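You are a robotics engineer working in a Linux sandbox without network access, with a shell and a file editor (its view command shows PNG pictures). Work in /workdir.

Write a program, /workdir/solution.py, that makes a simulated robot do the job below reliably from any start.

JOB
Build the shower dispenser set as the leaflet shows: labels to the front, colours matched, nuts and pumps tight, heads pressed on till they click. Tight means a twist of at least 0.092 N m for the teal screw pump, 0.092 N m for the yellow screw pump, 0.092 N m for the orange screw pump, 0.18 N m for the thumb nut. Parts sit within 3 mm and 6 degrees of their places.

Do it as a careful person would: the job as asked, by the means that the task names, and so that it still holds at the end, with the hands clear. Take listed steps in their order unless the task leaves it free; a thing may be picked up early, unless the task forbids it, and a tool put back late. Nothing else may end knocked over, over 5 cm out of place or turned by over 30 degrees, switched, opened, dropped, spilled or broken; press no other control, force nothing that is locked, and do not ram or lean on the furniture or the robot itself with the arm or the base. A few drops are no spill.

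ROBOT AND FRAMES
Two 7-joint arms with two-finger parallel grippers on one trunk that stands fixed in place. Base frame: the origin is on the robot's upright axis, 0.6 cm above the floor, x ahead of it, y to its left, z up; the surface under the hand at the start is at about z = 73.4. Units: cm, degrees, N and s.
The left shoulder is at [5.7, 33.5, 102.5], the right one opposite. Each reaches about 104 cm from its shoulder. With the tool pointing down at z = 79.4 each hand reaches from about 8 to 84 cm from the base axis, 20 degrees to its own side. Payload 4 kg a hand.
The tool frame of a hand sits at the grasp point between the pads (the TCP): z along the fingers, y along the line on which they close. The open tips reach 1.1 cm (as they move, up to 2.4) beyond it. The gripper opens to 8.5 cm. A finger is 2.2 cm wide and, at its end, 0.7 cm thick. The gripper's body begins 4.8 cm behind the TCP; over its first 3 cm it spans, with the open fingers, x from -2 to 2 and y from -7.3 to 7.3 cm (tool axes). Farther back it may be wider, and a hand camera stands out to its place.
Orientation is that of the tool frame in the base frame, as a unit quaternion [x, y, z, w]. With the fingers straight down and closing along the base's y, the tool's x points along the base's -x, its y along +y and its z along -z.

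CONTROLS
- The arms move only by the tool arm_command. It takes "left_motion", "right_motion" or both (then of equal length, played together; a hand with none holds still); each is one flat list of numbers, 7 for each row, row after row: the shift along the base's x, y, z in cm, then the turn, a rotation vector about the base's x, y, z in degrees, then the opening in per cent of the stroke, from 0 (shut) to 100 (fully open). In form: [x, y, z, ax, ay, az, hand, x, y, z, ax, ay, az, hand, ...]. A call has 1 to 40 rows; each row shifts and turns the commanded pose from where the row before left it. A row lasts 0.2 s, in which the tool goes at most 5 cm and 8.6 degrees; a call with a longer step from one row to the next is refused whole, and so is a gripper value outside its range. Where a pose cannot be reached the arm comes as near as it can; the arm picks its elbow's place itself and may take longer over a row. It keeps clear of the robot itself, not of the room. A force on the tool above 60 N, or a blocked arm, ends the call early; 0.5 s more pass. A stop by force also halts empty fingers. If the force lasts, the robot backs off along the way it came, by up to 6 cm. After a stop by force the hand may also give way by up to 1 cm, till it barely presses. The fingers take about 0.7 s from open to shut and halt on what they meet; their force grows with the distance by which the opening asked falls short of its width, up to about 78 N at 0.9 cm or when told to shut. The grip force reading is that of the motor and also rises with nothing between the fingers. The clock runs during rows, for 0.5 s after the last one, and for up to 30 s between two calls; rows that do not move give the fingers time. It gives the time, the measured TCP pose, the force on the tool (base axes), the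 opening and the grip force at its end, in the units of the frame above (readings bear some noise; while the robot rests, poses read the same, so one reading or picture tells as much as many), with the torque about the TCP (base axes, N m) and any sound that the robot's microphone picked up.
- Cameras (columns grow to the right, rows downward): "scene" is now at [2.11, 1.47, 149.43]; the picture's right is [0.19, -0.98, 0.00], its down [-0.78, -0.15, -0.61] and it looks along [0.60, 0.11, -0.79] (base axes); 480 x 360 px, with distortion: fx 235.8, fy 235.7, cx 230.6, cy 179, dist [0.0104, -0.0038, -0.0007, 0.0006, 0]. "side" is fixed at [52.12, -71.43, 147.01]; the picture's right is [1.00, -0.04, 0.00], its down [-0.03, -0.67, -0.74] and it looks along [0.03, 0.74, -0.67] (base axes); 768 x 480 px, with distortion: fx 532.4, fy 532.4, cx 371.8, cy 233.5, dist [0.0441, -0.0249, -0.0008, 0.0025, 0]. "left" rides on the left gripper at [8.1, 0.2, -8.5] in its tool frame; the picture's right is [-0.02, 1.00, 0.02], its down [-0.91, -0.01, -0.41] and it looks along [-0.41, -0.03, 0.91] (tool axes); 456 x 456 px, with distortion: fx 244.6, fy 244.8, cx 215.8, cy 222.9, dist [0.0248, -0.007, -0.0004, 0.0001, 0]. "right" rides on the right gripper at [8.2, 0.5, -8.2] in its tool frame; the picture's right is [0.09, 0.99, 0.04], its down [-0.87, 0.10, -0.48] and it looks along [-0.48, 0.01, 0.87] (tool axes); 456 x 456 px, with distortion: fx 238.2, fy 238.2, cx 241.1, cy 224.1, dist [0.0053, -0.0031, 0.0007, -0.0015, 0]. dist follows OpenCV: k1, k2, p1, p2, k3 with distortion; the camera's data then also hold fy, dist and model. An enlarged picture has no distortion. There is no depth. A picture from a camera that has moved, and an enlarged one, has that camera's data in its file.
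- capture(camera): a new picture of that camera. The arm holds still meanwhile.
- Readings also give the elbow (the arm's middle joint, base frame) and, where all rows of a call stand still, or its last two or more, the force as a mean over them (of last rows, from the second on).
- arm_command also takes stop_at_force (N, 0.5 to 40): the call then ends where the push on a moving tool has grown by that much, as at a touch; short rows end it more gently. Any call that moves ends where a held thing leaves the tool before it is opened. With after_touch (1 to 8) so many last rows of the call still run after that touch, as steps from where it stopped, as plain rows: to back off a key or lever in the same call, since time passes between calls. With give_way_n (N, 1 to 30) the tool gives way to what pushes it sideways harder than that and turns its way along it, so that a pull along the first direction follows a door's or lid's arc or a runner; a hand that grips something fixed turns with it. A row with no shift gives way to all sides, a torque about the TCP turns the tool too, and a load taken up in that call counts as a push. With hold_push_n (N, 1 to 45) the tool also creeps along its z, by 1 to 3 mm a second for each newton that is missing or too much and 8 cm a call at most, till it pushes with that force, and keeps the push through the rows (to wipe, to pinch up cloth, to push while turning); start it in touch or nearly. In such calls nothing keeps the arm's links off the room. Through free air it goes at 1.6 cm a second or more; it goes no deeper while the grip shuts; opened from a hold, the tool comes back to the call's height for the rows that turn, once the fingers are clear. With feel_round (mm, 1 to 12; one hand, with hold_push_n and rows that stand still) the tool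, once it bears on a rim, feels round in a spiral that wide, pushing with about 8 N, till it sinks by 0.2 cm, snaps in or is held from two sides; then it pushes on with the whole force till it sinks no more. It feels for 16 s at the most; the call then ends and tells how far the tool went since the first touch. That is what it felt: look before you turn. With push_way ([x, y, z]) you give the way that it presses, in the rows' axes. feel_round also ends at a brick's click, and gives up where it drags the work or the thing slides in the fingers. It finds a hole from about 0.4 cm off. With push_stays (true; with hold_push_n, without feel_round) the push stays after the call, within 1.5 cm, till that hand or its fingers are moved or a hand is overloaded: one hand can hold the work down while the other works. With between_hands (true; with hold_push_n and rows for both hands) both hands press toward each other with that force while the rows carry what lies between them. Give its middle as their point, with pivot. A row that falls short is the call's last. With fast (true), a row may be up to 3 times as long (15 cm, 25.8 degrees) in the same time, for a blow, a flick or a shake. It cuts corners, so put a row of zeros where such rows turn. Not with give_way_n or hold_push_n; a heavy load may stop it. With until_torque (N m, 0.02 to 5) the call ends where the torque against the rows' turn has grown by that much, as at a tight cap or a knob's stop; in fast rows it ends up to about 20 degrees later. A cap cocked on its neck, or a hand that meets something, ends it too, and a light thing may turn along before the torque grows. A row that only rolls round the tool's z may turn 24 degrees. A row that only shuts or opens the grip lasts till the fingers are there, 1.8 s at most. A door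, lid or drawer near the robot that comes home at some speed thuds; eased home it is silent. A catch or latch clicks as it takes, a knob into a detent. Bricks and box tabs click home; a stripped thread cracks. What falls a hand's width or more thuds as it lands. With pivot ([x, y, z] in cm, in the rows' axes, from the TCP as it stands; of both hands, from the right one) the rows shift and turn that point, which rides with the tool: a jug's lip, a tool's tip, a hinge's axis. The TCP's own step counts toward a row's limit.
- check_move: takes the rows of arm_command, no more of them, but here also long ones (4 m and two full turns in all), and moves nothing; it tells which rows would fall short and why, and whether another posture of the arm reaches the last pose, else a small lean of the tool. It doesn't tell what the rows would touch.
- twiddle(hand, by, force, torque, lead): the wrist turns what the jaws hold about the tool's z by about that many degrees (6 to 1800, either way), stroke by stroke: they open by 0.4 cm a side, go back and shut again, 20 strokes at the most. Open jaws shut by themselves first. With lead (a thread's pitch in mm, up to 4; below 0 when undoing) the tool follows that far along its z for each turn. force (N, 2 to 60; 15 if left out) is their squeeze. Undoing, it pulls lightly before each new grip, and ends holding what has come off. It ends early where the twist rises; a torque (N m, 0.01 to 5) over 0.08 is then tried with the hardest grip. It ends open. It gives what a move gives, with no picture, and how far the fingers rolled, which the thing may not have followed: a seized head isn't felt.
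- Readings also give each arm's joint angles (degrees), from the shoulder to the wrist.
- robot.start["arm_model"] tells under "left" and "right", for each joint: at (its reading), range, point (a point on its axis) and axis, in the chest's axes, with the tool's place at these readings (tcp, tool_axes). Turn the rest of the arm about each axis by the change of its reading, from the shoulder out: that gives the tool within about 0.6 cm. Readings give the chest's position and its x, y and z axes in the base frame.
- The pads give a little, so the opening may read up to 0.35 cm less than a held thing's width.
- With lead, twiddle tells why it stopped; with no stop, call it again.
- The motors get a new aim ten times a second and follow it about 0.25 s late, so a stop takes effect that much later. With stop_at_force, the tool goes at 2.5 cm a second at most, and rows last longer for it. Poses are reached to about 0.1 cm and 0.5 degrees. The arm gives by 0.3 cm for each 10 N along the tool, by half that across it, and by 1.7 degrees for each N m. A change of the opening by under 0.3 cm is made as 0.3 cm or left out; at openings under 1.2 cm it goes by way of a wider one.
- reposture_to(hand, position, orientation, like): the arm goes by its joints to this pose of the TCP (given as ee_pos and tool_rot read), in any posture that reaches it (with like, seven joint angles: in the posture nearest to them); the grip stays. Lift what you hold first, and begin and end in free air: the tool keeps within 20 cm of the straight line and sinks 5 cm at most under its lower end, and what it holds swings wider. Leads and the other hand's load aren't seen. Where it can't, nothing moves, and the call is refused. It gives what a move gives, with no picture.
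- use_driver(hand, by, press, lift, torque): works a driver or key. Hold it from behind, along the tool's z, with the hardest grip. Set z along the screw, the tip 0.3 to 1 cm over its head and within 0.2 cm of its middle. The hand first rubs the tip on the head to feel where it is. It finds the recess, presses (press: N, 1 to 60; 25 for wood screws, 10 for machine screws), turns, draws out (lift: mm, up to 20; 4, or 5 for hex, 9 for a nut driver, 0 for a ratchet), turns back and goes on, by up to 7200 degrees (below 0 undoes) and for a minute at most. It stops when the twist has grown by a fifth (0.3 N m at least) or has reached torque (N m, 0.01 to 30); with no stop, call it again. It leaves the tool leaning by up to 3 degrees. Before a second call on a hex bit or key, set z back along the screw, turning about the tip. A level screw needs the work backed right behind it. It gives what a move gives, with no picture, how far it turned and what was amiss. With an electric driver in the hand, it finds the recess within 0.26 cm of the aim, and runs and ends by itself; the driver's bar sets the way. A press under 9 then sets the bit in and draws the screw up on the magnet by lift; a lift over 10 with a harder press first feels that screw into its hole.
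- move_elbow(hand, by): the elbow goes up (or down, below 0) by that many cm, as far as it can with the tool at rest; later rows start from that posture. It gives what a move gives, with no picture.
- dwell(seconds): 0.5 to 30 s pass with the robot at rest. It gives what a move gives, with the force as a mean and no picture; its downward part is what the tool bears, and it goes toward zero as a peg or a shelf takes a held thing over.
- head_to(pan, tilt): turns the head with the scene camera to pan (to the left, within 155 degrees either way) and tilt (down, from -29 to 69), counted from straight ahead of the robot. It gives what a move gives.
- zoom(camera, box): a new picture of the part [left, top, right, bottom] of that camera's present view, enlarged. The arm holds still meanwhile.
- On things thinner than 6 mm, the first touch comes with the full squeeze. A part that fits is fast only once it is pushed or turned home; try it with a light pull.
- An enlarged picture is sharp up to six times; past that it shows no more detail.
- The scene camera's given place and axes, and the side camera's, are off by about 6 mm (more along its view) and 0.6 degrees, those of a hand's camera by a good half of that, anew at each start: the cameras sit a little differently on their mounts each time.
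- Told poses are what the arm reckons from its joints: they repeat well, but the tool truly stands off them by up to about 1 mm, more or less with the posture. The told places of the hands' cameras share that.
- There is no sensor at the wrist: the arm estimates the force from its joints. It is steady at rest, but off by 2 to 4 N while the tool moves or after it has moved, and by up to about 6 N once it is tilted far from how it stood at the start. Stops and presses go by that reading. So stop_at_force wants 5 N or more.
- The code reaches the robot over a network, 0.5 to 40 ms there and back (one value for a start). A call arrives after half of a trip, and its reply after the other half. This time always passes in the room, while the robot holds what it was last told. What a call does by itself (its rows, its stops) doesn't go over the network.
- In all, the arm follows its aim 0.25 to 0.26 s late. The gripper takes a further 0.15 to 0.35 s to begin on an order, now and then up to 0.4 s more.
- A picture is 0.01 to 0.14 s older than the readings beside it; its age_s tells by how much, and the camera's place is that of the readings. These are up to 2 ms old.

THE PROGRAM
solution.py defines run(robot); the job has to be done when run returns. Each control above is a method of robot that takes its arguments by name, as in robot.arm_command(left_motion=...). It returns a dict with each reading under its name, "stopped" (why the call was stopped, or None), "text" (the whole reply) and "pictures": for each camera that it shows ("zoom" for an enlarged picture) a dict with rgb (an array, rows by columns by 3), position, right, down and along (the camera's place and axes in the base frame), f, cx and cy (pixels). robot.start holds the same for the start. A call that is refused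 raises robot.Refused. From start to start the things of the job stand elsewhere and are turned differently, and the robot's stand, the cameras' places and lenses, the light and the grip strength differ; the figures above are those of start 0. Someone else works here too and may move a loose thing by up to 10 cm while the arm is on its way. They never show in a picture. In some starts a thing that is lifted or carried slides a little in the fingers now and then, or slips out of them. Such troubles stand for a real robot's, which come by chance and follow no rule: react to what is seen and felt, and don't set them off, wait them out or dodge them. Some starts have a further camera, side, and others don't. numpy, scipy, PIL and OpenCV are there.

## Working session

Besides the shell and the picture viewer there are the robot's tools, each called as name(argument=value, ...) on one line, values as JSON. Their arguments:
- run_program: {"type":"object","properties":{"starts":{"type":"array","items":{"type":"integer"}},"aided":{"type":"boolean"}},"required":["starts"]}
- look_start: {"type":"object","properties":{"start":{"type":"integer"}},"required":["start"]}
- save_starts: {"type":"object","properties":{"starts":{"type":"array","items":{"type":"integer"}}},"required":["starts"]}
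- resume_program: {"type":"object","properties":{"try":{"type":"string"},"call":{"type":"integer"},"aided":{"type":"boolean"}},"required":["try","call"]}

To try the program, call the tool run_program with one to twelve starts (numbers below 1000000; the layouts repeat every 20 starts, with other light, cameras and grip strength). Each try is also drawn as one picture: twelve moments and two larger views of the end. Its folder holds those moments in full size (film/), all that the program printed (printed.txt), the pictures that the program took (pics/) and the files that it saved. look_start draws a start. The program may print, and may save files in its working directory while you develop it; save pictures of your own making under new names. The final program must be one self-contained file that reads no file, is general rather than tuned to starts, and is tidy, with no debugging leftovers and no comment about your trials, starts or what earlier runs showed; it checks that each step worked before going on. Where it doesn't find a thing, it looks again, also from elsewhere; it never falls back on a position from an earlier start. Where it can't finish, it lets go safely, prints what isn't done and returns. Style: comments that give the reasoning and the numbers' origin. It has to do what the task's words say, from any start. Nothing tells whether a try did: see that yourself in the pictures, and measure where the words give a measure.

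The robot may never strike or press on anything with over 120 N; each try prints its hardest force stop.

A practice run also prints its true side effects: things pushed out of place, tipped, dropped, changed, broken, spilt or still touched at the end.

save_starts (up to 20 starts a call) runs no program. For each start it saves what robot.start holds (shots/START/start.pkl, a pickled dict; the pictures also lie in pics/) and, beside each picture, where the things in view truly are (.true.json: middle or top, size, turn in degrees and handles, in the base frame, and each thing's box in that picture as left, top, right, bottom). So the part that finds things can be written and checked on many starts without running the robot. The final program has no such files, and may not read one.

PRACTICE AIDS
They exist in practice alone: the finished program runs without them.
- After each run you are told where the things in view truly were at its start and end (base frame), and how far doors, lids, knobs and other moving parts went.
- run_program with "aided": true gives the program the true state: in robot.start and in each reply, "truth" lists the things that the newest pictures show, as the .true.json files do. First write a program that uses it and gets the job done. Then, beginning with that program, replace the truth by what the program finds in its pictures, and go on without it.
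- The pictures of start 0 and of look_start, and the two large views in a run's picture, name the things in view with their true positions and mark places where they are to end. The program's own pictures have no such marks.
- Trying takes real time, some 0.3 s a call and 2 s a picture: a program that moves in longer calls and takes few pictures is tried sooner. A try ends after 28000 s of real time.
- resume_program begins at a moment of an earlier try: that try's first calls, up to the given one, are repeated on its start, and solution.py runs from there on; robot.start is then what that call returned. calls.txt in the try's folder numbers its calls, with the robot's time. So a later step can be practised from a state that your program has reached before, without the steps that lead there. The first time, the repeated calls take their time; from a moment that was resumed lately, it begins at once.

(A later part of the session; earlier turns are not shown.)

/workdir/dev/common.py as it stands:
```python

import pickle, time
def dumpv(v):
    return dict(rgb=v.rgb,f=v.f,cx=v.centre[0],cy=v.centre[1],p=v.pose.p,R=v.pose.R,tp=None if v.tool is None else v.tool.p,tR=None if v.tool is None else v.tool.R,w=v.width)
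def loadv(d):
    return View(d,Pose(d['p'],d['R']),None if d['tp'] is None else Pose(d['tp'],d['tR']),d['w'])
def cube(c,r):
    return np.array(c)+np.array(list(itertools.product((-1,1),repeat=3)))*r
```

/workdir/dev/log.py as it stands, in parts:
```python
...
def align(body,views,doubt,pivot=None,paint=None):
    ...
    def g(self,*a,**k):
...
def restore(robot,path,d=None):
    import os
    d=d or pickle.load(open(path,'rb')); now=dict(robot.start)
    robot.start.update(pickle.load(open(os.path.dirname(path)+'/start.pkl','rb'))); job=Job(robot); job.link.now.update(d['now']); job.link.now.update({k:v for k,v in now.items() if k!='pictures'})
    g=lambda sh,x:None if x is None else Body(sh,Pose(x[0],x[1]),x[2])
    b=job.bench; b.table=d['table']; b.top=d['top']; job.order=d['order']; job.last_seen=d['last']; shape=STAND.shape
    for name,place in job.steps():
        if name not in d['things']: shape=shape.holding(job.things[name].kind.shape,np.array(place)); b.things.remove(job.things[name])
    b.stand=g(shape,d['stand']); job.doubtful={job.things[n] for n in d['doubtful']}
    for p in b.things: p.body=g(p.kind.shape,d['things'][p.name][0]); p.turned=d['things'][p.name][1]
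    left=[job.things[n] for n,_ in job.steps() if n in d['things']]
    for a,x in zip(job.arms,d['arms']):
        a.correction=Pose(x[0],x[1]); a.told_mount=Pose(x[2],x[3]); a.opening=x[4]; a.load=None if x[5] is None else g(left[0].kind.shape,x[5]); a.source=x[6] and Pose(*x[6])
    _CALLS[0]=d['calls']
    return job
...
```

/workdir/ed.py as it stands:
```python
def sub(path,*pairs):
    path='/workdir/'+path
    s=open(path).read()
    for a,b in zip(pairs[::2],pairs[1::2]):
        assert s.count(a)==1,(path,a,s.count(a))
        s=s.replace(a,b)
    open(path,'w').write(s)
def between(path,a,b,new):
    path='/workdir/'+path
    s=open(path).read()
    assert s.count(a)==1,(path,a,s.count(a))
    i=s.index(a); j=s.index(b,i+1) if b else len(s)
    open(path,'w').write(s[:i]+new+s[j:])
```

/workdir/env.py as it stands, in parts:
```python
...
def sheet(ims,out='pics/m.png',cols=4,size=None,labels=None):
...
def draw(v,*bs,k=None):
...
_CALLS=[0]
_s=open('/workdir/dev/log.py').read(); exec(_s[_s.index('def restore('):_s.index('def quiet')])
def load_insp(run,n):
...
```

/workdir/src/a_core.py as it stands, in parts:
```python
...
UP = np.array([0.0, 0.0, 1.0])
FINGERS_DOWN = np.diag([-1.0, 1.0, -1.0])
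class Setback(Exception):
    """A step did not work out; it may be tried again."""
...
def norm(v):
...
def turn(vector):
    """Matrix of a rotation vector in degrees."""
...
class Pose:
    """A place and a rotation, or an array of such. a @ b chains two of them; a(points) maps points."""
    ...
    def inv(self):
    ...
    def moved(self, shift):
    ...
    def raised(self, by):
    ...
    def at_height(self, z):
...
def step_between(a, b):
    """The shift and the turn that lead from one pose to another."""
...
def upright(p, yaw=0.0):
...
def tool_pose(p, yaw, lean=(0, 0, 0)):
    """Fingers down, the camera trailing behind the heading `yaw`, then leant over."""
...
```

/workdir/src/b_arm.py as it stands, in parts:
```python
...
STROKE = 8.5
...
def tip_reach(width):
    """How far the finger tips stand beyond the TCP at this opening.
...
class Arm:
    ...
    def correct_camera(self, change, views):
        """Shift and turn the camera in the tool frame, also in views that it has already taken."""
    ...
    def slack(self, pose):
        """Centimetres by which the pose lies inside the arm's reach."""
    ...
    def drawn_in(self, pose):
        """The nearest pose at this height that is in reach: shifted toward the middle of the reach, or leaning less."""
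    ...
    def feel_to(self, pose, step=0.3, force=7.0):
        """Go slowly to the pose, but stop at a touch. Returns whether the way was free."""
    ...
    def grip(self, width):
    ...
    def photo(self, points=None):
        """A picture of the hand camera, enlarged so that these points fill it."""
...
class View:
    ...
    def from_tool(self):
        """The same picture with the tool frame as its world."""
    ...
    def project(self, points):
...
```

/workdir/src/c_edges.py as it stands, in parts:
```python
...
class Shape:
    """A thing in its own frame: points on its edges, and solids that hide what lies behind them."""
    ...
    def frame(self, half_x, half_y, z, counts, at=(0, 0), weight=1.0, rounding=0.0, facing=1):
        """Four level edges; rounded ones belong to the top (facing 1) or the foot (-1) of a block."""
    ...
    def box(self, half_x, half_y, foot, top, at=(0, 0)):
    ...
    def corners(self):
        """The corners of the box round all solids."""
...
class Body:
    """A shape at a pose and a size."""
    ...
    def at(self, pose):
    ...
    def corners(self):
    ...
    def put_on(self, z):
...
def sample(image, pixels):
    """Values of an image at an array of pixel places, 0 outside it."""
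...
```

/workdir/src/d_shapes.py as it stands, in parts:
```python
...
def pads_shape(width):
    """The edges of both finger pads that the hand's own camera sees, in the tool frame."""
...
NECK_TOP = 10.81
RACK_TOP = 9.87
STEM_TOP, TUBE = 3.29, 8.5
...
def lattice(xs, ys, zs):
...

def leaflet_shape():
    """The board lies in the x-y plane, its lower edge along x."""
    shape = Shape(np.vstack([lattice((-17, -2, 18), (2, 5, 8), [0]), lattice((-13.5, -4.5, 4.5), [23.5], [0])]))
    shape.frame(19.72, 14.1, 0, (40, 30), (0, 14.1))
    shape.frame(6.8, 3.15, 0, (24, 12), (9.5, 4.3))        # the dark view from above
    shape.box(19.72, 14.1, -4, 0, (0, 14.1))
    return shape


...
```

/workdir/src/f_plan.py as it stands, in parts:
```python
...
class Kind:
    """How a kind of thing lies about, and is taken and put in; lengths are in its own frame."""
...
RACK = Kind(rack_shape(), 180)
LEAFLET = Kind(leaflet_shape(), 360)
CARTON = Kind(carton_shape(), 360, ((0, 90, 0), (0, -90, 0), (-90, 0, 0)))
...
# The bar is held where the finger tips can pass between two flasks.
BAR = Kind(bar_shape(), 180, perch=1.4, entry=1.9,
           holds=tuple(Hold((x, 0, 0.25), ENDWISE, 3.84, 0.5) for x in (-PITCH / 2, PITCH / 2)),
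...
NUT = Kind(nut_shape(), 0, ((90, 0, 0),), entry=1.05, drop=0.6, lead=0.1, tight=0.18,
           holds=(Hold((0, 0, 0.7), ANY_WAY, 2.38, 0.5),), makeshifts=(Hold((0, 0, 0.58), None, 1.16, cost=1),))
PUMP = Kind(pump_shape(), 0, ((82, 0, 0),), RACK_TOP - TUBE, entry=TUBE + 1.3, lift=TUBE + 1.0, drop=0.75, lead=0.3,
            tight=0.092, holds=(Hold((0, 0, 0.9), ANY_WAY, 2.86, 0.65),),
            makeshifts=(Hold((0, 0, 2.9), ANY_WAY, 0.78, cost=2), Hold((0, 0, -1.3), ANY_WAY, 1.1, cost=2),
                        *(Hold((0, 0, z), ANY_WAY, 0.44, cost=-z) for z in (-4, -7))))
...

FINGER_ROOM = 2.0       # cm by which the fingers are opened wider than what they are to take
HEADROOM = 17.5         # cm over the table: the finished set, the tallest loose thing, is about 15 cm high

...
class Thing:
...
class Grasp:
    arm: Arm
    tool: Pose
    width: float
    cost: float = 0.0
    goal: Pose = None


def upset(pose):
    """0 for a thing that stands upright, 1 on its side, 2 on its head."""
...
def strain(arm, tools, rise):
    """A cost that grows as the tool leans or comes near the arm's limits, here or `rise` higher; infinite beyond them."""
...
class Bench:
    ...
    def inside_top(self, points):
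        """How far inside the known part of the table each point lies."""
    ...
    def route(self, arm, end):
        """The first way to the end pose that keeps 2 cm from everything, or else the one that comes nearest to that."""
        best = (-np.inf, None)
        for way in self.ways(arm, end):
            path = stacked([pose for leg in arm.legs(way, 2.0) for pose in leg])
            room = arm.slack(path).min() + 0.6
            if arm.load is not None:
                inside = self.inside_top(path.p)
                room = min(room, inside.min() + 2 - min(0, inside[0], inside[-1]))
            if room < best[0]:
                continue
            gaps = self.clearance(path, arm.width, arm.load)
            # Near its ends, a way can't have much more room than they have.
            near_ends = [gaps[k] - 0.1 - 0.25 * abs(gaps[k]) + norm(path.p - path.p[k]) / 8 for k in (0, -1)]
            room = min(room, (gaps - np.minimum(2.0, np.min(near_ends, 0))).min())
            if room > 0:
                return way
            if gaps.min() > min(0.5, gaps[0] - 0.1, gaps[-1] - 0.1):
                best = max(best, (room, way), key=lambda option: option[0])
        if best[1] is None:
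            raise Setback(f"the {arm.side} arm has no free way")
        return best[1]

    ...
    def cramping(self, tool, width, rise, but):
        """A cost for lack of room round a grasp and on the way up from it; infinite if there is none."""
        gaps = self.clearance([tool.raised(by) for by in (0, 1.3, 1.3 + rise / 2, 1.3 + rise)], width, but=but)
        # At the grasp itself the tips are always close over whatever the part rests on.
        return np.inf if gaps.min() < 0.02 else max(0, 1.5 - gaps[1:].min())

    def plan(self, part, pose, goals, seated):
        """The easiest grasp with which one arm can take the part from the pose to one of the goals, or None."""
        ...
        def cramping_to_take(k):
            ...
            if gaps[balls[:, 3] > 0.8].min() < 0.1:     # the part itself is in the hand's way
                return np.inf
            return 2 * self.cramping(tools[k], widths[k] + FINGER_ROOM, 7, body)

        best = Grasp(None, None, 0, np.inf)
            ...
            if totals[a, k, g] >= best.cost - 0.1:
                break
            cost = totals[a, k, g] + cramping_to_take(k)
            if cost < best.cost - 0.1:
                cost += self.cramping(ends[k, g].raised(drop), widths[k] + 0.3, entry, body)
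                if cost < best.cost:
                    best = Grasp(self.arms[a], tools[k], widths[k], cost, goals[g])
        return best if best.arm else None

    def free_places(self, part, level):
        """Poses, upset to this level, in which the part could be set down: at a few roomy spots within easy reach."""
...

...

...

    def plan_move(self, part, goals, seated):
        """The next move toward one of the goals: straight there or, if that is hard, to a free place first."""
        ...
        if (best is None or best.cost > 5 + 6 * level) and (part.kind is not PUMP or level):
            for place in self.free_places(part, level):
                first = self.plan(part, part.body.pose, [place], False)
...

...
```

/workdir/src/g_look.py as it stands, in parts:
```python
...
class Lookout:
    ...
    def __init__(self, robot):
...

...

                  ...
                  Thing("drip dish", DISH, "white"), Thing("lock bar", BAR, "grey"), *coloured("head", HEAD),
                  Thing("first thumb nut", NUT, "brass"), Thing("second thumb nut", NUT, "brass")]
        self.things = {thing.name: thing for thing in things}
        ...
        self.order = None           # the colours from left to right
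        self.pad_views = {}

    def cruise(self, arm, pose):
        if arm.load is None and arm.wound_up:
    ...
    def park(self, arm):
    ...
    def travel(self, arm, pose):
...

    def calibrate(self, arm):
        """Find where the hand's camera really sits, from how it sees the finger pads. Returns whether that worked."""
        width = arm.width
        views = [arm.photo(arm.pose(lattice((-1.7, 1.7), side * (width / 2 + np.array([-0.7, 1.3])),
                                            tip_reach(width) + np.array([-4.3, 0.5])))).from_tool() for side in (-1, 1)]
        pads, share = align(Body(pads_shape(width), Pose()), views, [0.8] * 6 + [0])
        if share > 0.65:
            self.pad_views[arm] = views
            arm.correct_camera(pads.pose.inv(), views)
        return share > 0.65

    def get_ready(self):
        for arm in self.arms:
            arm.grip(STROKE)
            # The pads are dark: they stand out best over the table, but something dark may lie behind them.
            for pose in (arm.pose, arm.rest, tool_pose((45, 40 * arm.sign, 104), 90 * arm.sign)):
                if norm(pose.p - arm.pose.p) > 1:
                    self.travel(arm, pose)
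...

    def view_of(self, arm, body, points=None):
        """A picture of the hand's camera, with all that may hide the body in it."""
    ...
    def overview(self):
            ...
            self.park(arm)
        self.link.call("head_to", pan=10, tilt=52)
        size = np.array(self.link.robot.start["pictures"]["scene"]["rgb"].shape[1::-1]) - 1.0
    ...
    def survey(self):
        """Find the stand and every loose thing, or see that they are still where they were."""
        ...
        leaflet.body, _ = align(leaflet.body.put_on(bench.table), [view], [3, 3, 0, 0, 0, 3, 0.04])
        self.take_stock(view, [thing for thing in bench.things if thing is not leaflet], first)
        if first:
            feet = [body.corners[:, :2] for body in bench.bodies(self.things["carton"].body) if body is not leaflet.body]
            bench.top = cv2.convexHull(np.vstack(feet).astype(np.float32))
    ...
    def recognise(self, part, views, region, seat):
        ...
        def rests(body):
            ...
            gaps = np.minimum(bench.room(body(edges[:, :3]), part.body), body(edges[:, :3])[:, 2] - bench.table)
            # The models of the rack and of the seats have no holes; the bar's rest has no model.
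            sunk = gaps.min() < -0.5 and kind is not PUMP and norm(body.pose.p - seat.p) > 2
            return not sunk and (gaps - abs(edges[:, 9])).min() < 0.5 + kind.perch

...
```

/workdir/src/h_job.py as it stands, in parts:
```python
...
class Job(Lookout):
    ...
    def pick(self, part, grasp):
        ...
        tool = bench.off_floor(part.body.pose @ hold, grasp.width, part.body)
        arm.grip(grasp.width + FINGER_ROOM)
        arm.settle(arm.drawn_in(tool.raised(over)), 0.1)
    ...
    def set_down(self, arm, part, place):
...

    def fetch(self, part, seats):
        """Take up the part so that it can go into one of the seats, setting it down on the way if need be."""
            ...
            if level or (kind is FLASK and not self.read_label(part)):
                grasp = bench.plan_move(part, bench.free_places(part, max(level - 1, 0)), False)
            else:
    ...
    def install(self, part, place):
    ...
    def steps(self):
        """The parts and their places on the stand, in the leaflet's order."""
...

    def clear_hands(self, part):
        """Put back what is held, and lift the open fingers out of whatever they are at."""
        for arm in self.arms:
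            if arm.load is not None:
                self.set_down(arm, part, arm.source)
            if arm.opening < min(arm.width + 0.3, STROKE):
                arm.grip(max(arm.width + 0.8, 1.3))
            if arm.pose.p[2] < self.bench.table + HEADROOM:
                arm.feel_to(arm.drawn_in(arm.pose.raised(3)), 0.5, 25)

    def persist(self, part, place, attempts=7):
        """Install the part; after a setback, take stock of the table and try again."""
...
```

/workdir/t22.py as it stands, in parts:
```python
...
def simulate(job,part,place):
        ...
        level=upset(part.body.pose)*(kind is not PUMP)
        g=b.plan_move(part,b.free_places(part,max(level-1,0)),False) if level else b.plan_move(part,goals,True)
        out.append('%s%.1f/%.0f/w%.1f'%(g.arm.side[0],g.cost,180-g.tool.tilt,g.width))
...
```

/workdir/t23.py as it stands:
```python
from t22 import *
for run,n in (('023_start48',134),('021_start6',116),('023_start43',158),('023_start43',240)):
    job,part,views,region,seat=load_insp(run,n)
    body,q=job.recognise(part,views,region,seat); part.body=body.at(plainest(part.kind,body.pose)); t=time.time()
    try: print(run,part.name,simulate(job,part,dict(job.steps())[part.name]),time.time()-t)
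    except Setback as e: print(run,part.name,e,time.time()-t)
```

View /workdir/pics/m.png

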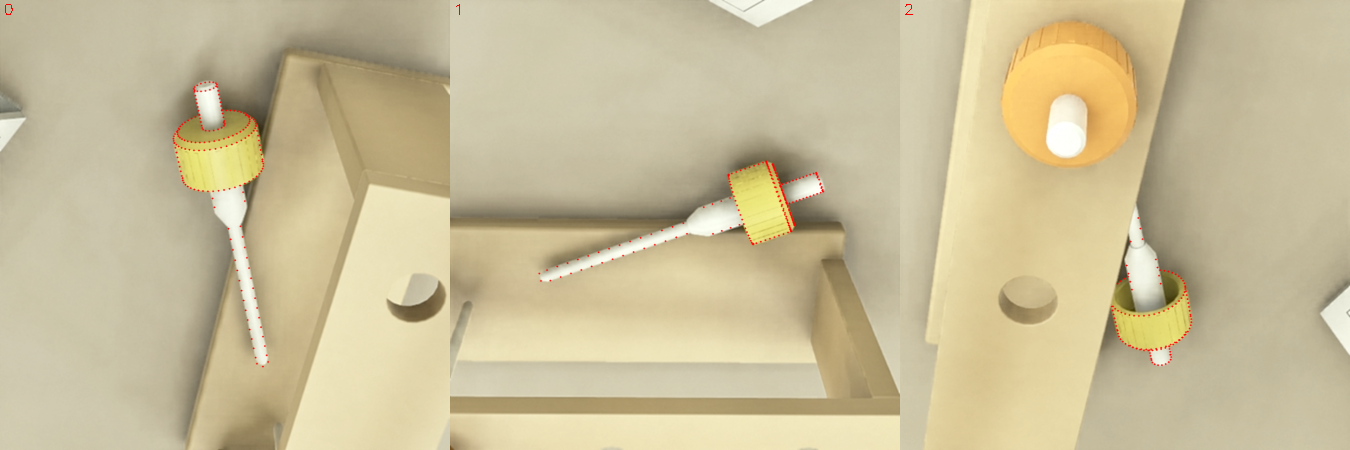

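```bash
cd /workdir && python - <<'E'
from ed import *
sub('src/f_plan.py','if gaps.min() > min(0.5, gaps[0]','if gaps.min() > min(0.1, gaps[0]',
'''FINGER_ROOM = 2.0       # cm by which the fingers are opened wider than what they are to take
''','',
'''    goal: Pose = None
''','''    goal: Pose = None
    spare: float = 0.0      # how much wider than the part the fingers are opened
''',
'''                return np.inf
            return 2 * self.cramping(tools[k], widths[k] + FINGER_ROOM, 7, body)
''','''                return np.inf, 0
            return min((2 * self.cramping(tools[k], widths[k] + spare, 7, body) + cost, spare) for spare, cost in ((2.0, 0), (0.7, 4)))
''',
'''            cost = totals[a, k, g] + cramping_to_take(k)
''','''            cost, spare = cramping_to_take(k)
            cost += totals[a, k, g]
''','widths[k], cost, goals[g])','widths[k], cost, goals[g], spare)')
sub('src/h_job.py','arm.grip(grasp.width + FINGER_ROOM)','arm.grip(grasp.width + grasp.spare)')
E
grep -n "FINGER_ROOM" src/*.py; export OMP_NUM_THREADS=1 OPENBLAS_NUM_THREADS=1; (timeout 570 python t23.py > /tmp/a.txt 2>&1; python t13.py >> /tmp/a.txt) &  timeout 570 python t22.py 0,17,18 > /tmp/b.txt 2>&1; wait; cat /tmp/a.txt /tmp/b.txt
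```

```text
023_start48 yellow pump ['r20.7/34/w0.8', 'r5.4/44/w2.8'] 23.37571144104004
021_start6 teal head ['r16.1/17/w0.5', 'l8.1/46/w4.4', 'l0.2/0/w2.2'] 15.071621417999268
023_start43 first thumb nut ['l1.6/0/w2.4'] 0.17453908920288086
023_start43 teal head ['l5.3/15/w2.1'] 14.059804201126099
0 l0.0h14++ r2.3/8h4++ l0.0h9++ l0.0h14++ l0.4h4++ l0.5h15++ l0.0h4++ l1.8/8h4++(160,4) r2.8/15h13 r2.8/15h13 l3.6/23h13 l0.2h4++ l1.6h4++ l2.7/15h4+ 3s
3 l0.0h4++ l0.5h4++ l1.0h14++ l0.0h14++ l1.8/8h14++ l0.0h15++ r0.0h4+ r0.0h4++ r0.2h12+ r0.2h12+ r0.2h12+ r0.2h4+ r0.2h4+ r0.9h4++ 4s
6 l0.0h4+++ l0.5h4++ l0.0h14++ l0.2h9+++ l0.0h14++ l0.0h15++ l0.0h4++ l0.0h4++ r0.7h12+ r0.2h12+ r0.2h12+ r0.3h4++ r0.8h4++ r0.5h4++ 5s
9 l0.0h4+++ l0.5h4++ r0.3h9++ l0.3h18++ l0.5h18++ l0.0h15++ r0.2h4++ r0.0h4++ r0.4h12+ r0.3h12+ r0.3h12+ r2.1/8h4+ r0.2h4+ r0.2h4++ 5s
12 l0.0h4++ l0.5h4++ l0.0h4++ l0.0h14++ r0.0h4++ l0.0h5++ l0.0h4++ r0.1h4++ r3.0/15h12+ r2.4/8h12+ r1.9/8h12+ l0.2h4+ r2.1/8h5++ l0.4h4+ 2s
15 r0.0h4++ l0.5h4++ l0.2h14++ l0.3h9+++ l2.8/15h14++ l0.0h15++ l0.0h4++ l0.0h4+ l2.0/8h12+ l2.7/15h12+ r2.3/8h12+ l0.2h4+ l0.2h4++ l0.6h4++ 3s
18 l0.0h4+++ l0.5h4++ l0.0h9++ l0.0h9++ l0.0h18++ l0.0h15++ l0.0h4+ l0.0h4+ l3.1/15h13 r4.3/30h12+ l3.8/22h12+ l0.2h4+ l2.1/8h4+ l0.2h4++ 3s
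0 yellow flask [61.86 21.63 75.54] yaw 82 tilt 90 gap 0.1 neither arm can take it there 4s
0 second thumb nut [77.36 15.   73.4 ] yaw -27 tilt 0 gap 0.4 neither arm can take it there 27s
17 teal head [75.03 -6.07 75.92] yaw 80 tilt 90 gap 1.1 neither arm can take it there 15s
{'dish': '3/3', 'grid': '3/3', 'flask': '8/9', 'bar': '3/3', 'nut': '5/6', 'pump': '9/9', 'head': '8/9'}
```

```bash
cd /workdir && grep -a -H "^[a-z ]*: it is no longer\|^[a-z ]*: it slipped\|^[a-z ]*: it has shifted" runs/0{14,15,16,17,18,19,20,21,22,23}*/log.txt 2>/dev/null | cut -c1-120
```

```text
runs/019_start2/log.txt:teal flask: it is no longer where it was
runs/019_start32/log.txt:yellow flask: it is no longer where it was
runs/021_start2/log.txt:drip dish: it slipped out of the fingers
runs/021_start2/log.txt:drip dish: it is no longer where it was
runs/021_start6/log.txt:teal head: it slipped out of the fingers
runs/023_start43/log.txt:orange head: it slipped out of the fingers
runs/023_start48/log.txt:drip dish: it is no longer where it was
runs/023_start48/log.txt:lock bar: it slipped out of the fingers
runs/023_start48/log.txt:lock bar: it slipped out of the fingers
```

```bash
cd /workdir && ls runs/019_start2/pics 2>/dev/null | wc -l; grep -a -n "plan \|survey\|inspect\|saved" runs/019_start2/log.txt | cut -c1-150 | head -16; df -h /workdir | tail -1
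```

```text
98
5:carton(1) 0.45; carton(3) 0.55; teal flask(1) 0.55; yellow flask(1) 0.44; yellow flask(1) 0.38; orange flask(1) 0.47; orange flask(1) 0.24; rack(1) 
6:== saved ready call 40 t 70.2
7:plan drip dish left cost 0.0 w 0.3 lean 0  to [57.72  1.89 75.31] yaw 82 tilt 0
19:== saved drip_dish call 72 t 129.7
20:plan bamboo grid left cost 0.5 w 3.4 lean 0  to [57.65  1.8  75.68] yaw 82 tilt 0
35:== saved bamboo_grid call 101 t 165.5
38:plan teal flask left cost 1.6 w 2.3 lean 0  to [51.07 -3.49 75.31] yaw 82 tilt 0
42:== saved sb1 call 108 t 175.5
/dev/vda        252G  3.9G   78G   5% /
```

```bash
cd /workdir && python - <<'E'
from ed import *
between('src/h_job.py','    def persist(self',None,'''    def persist(self, part, place):
        """Install the part; after a setback, take stock of the table and try again."""
        for attempt in range(8):
            try:
                if attempt:
                    self.clear_hands(part)
                    self.doubtful.add(part)
                    self.survey()
                return self.install(part, place)
            except Setback as setback:
                print(f"{part.name}: {setback}")
                if isinstance(setback, Slip):
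                    self.last_seen = setback.place
        raise Setback(f"the {part.name} could not be fitted")

    def get_ready(self):
        """Calibrate the cameras and find everything; if that fails, look again with the head turned another way."""
        for self.pan in (10, -5, 25, 10):
            try:
                for arm in self.arms:
                    self.calibrate(arm)
                return self.survey()
            except Setback as setback:
                print(setback)
        raise Setback("the things could not be made out")

    def unfitted(self):
        names = [name for name, _ in self.steps()] if self.order else self.things
        return [self.things[name] for name in names if self.things[name] in self.bench.things and self.things[name].kind.holds]

    def stand_back(self):
        """Put down what is still held, and take both hands away from the work."""
        for _ in range(3):
            try:
                self.clear_hands(next(iter(self.unfitted()), None))
                for arm in self.arms:
                    self.park(arm)
                return
            except Setback as setback:
                print(setback)


def run(robot):
    job = Job(robot)
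    try:
        job.get_ready()
        for name, place in job.steps():
            job.persist(job.things[name], place)
    except Exception as trouble:        # whatever it is, the hands must end safely
        print(f"Giving up: {trouble}")
    job.stand_back()
    left = [part.name for part in job.unfitted()]
    print("Not fitted: " + ", ".join(left) if left else "The set is built.")
''')
between('src/h_job.py','    def clear_hands(','    def persist(','''    def clear_hands(self, part):
        """Put back what is held, and lift the open fingers out of whatever they are at."""
        for arm in self.arms:
            if arm.load is not None:
                self.put_back(arm, part)
            if arm.opening < min(arm.width + 0.3, STROKE):
                arm.grip(max(arm.width + 0.8, 1.3))
            if arm.pose.p[2] < self.bench.table + HEADROOM:
                arm.feel_to(arm.drawn_in(arm.pose.raised(3)), 0.5, 25)

''')
sub('src/h_job.py','''    def fetch(self, part, seats):''','''    def put_back(self, arm, part):
        """Set the load down where it came from or, if that has failed, at the easiest free place."""
        place, arm.source = arm.source, None
        if place is None:
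            places = self.bench.free_places(part, arm.load.at(arm.pose @ arm.load.pose), int(part.kind is PUMP))
            place = min(places, key=lambda place: strain(arm, place @ arm.load.pose.inv(), 3))
        self.set_down(arm, part, place)

    def fetch(self, part, seats):''','bench.free_places(part, max(level - 1, 0))','bench.free_places(part, part.body, max(level - 1, 0))')
between('src/f_plan.py','    def free_places(','    def plan_move(','''    def free_places(self, part, body, level):
        """Poses, upset to this level, in which the part's body could be set down: at roomy spots nearby, in easy reach."""
        spots = lattice(range(100), range(-60, 80), [self.table + 0.5])
        room = np.minimum(self.inside_top(spots) + 1, self.room(spots, body))

        def room_at(points):
            return sample(room.reshape(100, -1), points[:, 1::-1] + [60, 0]).min()

        above = Pose(spots + 20 * UP, np.broadcast_to(FINGERS_DOWN, (len(spots), 3, 3)))
        merit = np.minimum(room, 7) + np.clip(np.min([arm.slack(above) for arm in self.arms], 0), -20, 6) / 3
        merit = np.where(room < 2.5, -np.inf, merit - norm(spots - body.pose.p) / 25)
        lies = [lie for lie in map(turn, ((0, 0, 0), *part.kind.lies)) if upset(Pose(R=lie)) == level]
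        places = []
        for _ in range(8):
            spot = spots[merit.argmax()]
            merit[norm(spots - spot) < 8] = -np.inf
            for lie, yaw in itertools.product(lies, range(0, 360, 30)):
                there = body.at(Pose(R=turn(yaw * UP) @ lie))
                there = there.at(there.pose.moved(spot - there.corners.mean(0))).put_on(self.table)
                if room_at(there(there.shape.samples[:, :3])) > 1.5:
                    places.append(there.pose)
        if not places:
            raise Setback("there is no room to set it down")
        return places

''')
sub('src/f_plan.py','self.free_places(part, level)','self.free_places(part, part.body, level)')
sub('t22.py','b.free_places(part,max','b.free_places(part,part.body,max')
between('src/g_look.py','    def calibrate(','    def view_of(','''    def calibrate(self, arm):
        """Find where the hand's camera really sits, from how it sees the finger pads."""
        arm.grip(STROKE)
        # The pads are dark: they stand out best over the table, but something dark may lie behind them.
        for pose in (arm.pose, arm.rest, tool_pose((45, 40 * arm.sign, 104), 90 * arm.sign)):
            if norm(pose.p - arm.pose.p) > 1:
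                self.travel(arm, pose)
            width = arm.width
            views = [arm.photo(arm.pose(lattice((-1.7, 1.7), side * (width / 2 + np.array([-0.7, 1.3])),
                                                tip_reach(width) + np.array([-4.3, 0.5])))).from_tool() for side in (-1, 1)]
            pads, share = align(Body(pads_shape(width), Pose()), views, [0.8] * 6 + [0])
            if share > 0.65:
                self.pad_views[arm] = views
                return arm.correct_camera(pads.pose.inv(), views)
        raise Setback(f"the {arm.side} camera does not see its fingers")

''')
sub('src/g_look.py','pan=10, tilt=52','pan=self.pan, tilt=52','''        self.pad_views = {}
''','''        self.pad_views = {}
        self.pan = 10               # of the head
''')
E
grep -n "rest" src/f_plan.py | head; cat dev/aid.py; python - <<'E'
import json,glob
names=set()
for f in glob.glob('/workdir/shots/3/pics/*.true.json'):
    x=json.load(open(f)); T=x if isinstance(x,list) else [v for v in x.values() if isinstance(v,list) and v and isinstance(v[0],dict)][0]
    for t in T: names.add((t['name'],tuple(t['size'])))
print(names)
E
```

```text
20:    lies: tuple = ()        # rotation vectors: the ways in which it can rest, other than upright
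62:# A head on its side rests on the tip of its spout, which then dips by 13 degrees; it is righted gripped from back to tip.
149:        """The distance from each point to the nearest thing."""
153:        """Places in the area on which something may rest: at this height over the table or, if None, on any level face."""
206:        """The first way to the end pose that keeps 2 cm from everything, or else the one that comes nearest to that."""
229:        """The tool poses, raised where the finger tips would scrape what the body lies on. The bar's rest is open."""
236:        # At the grasp itself the tips are always close over whatever the part rests on.

import sys
NAMES={'drip dish':'drip dish','bamboo drip grid':'bamboo grid','lock bar':'lock bar','shampoo refill flask':'teal flask','conditioner refill flask':'yellow flask','shower gel refill flask':'orange flask'}
for c in COLOURS: NAMES[c+' screw pump']=c+' pump'; NAMES[c+' pump head']=c+' head'
def tpose(t):
    p=upright([*t['centre'][:2],t['foot_top_z'][0]],t['yaw'])
    if 'head' in t['name']: p=p@Pose([0,(t['size'][1]-t['size'][0])/2,0])
    if 'screw' in t['name']: p=p.raised(t['size'][2]*(1-3.29/11.8))
    return p
{('drip dish', (17.5, 4.3, 1.4)), ('shower gel refill flask', (4.5, 4.5, 10.9)), ('yellow pump head', (2.1, 4.4, 1.8)), ('shampoo refill flask', (4.5, 4.5, 10.9)), ('yellow screw pump', (2.9, 2.9, 11.9)), ('teal screw pump', (2.9, 2.9, 11.9)), ('bamboo drip grid', (16.7, 3.5, 1.4)), ('dispenser stand', (25.3, 11.9, 11.6)), ('pump rack', (18.5, 6.8, 9.9)), ('teal pump head', (2.1, 4.4, 1.8)), ('orange pump head', (2.1, 4.4, 1.8)), ('thumb nut', (2.4, 2.3, 1.2)), ('lock bar', (24.7, 3.9, 0.5)), ('orange screw pump', (2.9, 2.9, 11.9)), ('conditioner refill flask', (4.5, 4.5, 10.9))}
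```

```bash
cd /workdir && cat > t25.py <<'E'
from env import *
def rest_shape(X=9.0,hx=0.5,hy=2.6,top=1.4,sy=0.75,st=0.4):
    s=Shape(lattice((-X,X),[0],[top]))
    for x in (-X,X): s.frame(hx,hy,top,(6,14),(x,0)); s.frame(hx,hy,0,(6,14),(x,0)); s.box(hx,hy,0,top,(x,0))
    s.frame(X,sy,st,(30,0)); s.box(X,sy,0,st)
    return s
ims=[]
for run in ('023_start43',):
  d=pickle.load(open(f'runs/{run}/state_ready.pkl','rb')); x=d['things']['lock bar'][0]
  for n in (133,):
    job,part,views,region,seat=load_insp(run,n)
    b=Body(rest_shape(*map(float,sys.argv[1:])),upright([*x[0][:2],job.bench.table],Pose(x[0],x[1]).yaw),x[2])
    for v in views:
        e=min((b([s*9,0,1]) for s in (-1,1)),key=lambda p:norm(p-region.mean(0)))
        c=v.project(e)*2; im=draw(v,b); X,Y=int(c[0]),int(c[1]); ims.append(np.pad(im,((150,150),(150,150),(0,0)))[Y:Y+300,X:X+300])
  f=sorted(glob.glob(f'runs/{run}/over*.pkl'))[-1]; v=loadv(pickle.load(open(f,'rb'))); im=draw(v,b,k=2); X,Y=(v.project(b.pose.p)*2).astype(int); ims.append(im[Y-300:Y+300,X-300:X+300])
sheet(ims,cols=4,size=450)
E
python t25.py
```

```text
(no output)
```

View /workdir/pics/m.png

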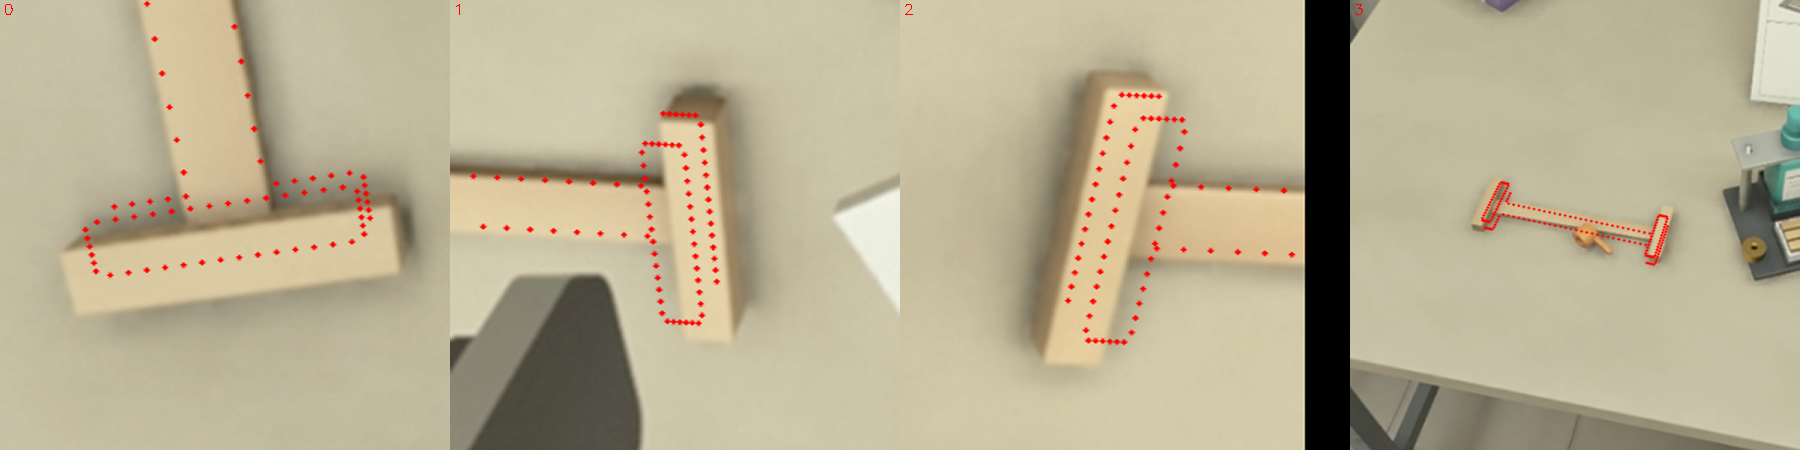

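```bash
cd /workdir && cat >> t25.py <<'E'
ov=v; st=job.bench.stand
best=None
for X,hx,hy,sy,t in itertools.product((9.5,9.7),(.6,),(2.9,3.0,3.1),(.8,),(.3,.5)):
    bb,q=align(Body(rest_shape(X,hx,hy,1.4,sy,t),b.pose,b.size),views+[ov],[.6,.6,0,0,0,2,0]); print(X,hy,t,'%.2f'%q,step_between(b.pose,bb.pose).round(2))
E
python t25.py 9.6 .6 3.05 1.4 .8 .4
```

```text
9.5 2.9 0.3 0.32 [ 0.25 -0.12  0.    0.    0.    0.09]
9.5 2.9 0.5 0.31 [ 0.   -0.11  0.    0.    0.   -0.39]
9.5 3.0 0.3 0.36 [-0.14 -0.09  0.    0.    0.   -0.1 ]
9.5 3.0 0.5 0.34 [ 0.01 -0.11  0.    0.    0.   -0.81]
9.5 3.1 0.3 0.38 [-0.12 -0.1   0.    0.    0.    0.19]
9.5 3.1 0.5 0.39 [-0.04 -0.1   0.    0.    0.   -0.14]
9.7 2.9 0.3 0.36 [0.27 0.08 0.   0.   0.   0.08]
9.7 2.9 0.5 0.36 [ 0.03  0.1   0.    0.    0.   -0.45]
9.7 3.0 0.3 0.40 [-0.14  0.12  0.    0.    0.   -0.01]
9.7 3.0 0.5 0.37 [ 0.01  0.1   0.    0.    0.   -0.68]
9.7 3.1 0.3 0.42 [-0.11  0.11  0.    0.    0.    0.19]
9.7 3.1 0.5 0.43 [-0.03  0.11  0.    0.    0.   -0.05]
```

```bash
cd /workdir && python - <<'E'
from ed import *
sub('src/d_shapes.py','def leaflet_shape():','''def rest_shape():
    """The wooden rest on which the lock bar is laid out."""
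    shape = Shape(lattice((-9.65, 9.65), (-2.5, 0, 2.5), [REST_TOP]))
    for x in (-9.65, 9.65):
        shape.frame(0.6, 3.1, REST_TOP, (6, 20), (x, 0))
        shape.box(0.6, 3.1, 0, REST_TOP, (x, 0))
    shape.frame(9.05, 0.8, 0.45, (30, 0))
    shape.box(9.05, 0.8, 0, 0.45)
    return shape


def leaflet_shape():''','RACK_TOP = 9.87','RACK_TOP, REST_TOP = 9.87, 1.4')
sub('src/f_plan.py','LEAFLET = Kind','REST = Kind(rest_shape(), 180)\nLEAFLET = Kind','perch=1.4','perch=REST_TOP')
sub('src/g_look.py','''Thing("second thumb nut", NUT, "brass")]''','''Thing("second thumb nut", NUT, "brass"),
                  Thing("rest", REST, "wood")]''',
'''[thing for thing in bench.things if thing is not leaflet], first)
        if first:
''','''[thing for thing in bench.things if thing.kind not in (LEAFLET, REST)], first)
        if first:
            if bar := self.things["lock bar"].body:
                self.things["rest"].body = Body(REST.shape, upright(bar.pose.p, bar.pose.yaw).at_height(bench.table), bar.size)
''','''have no holes; the bar's rest has no model.''','have no holes.','.min() < 0.5 + kind.perch','.min() < 0.5')
sub('dev/log.py',"    for p in b.things: p.body=g(","    d['things'].setdefault('rest',(None,0))\n    for p in b.things: p.body=g(")
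E
./mk x1
```

```text
(no output)
```

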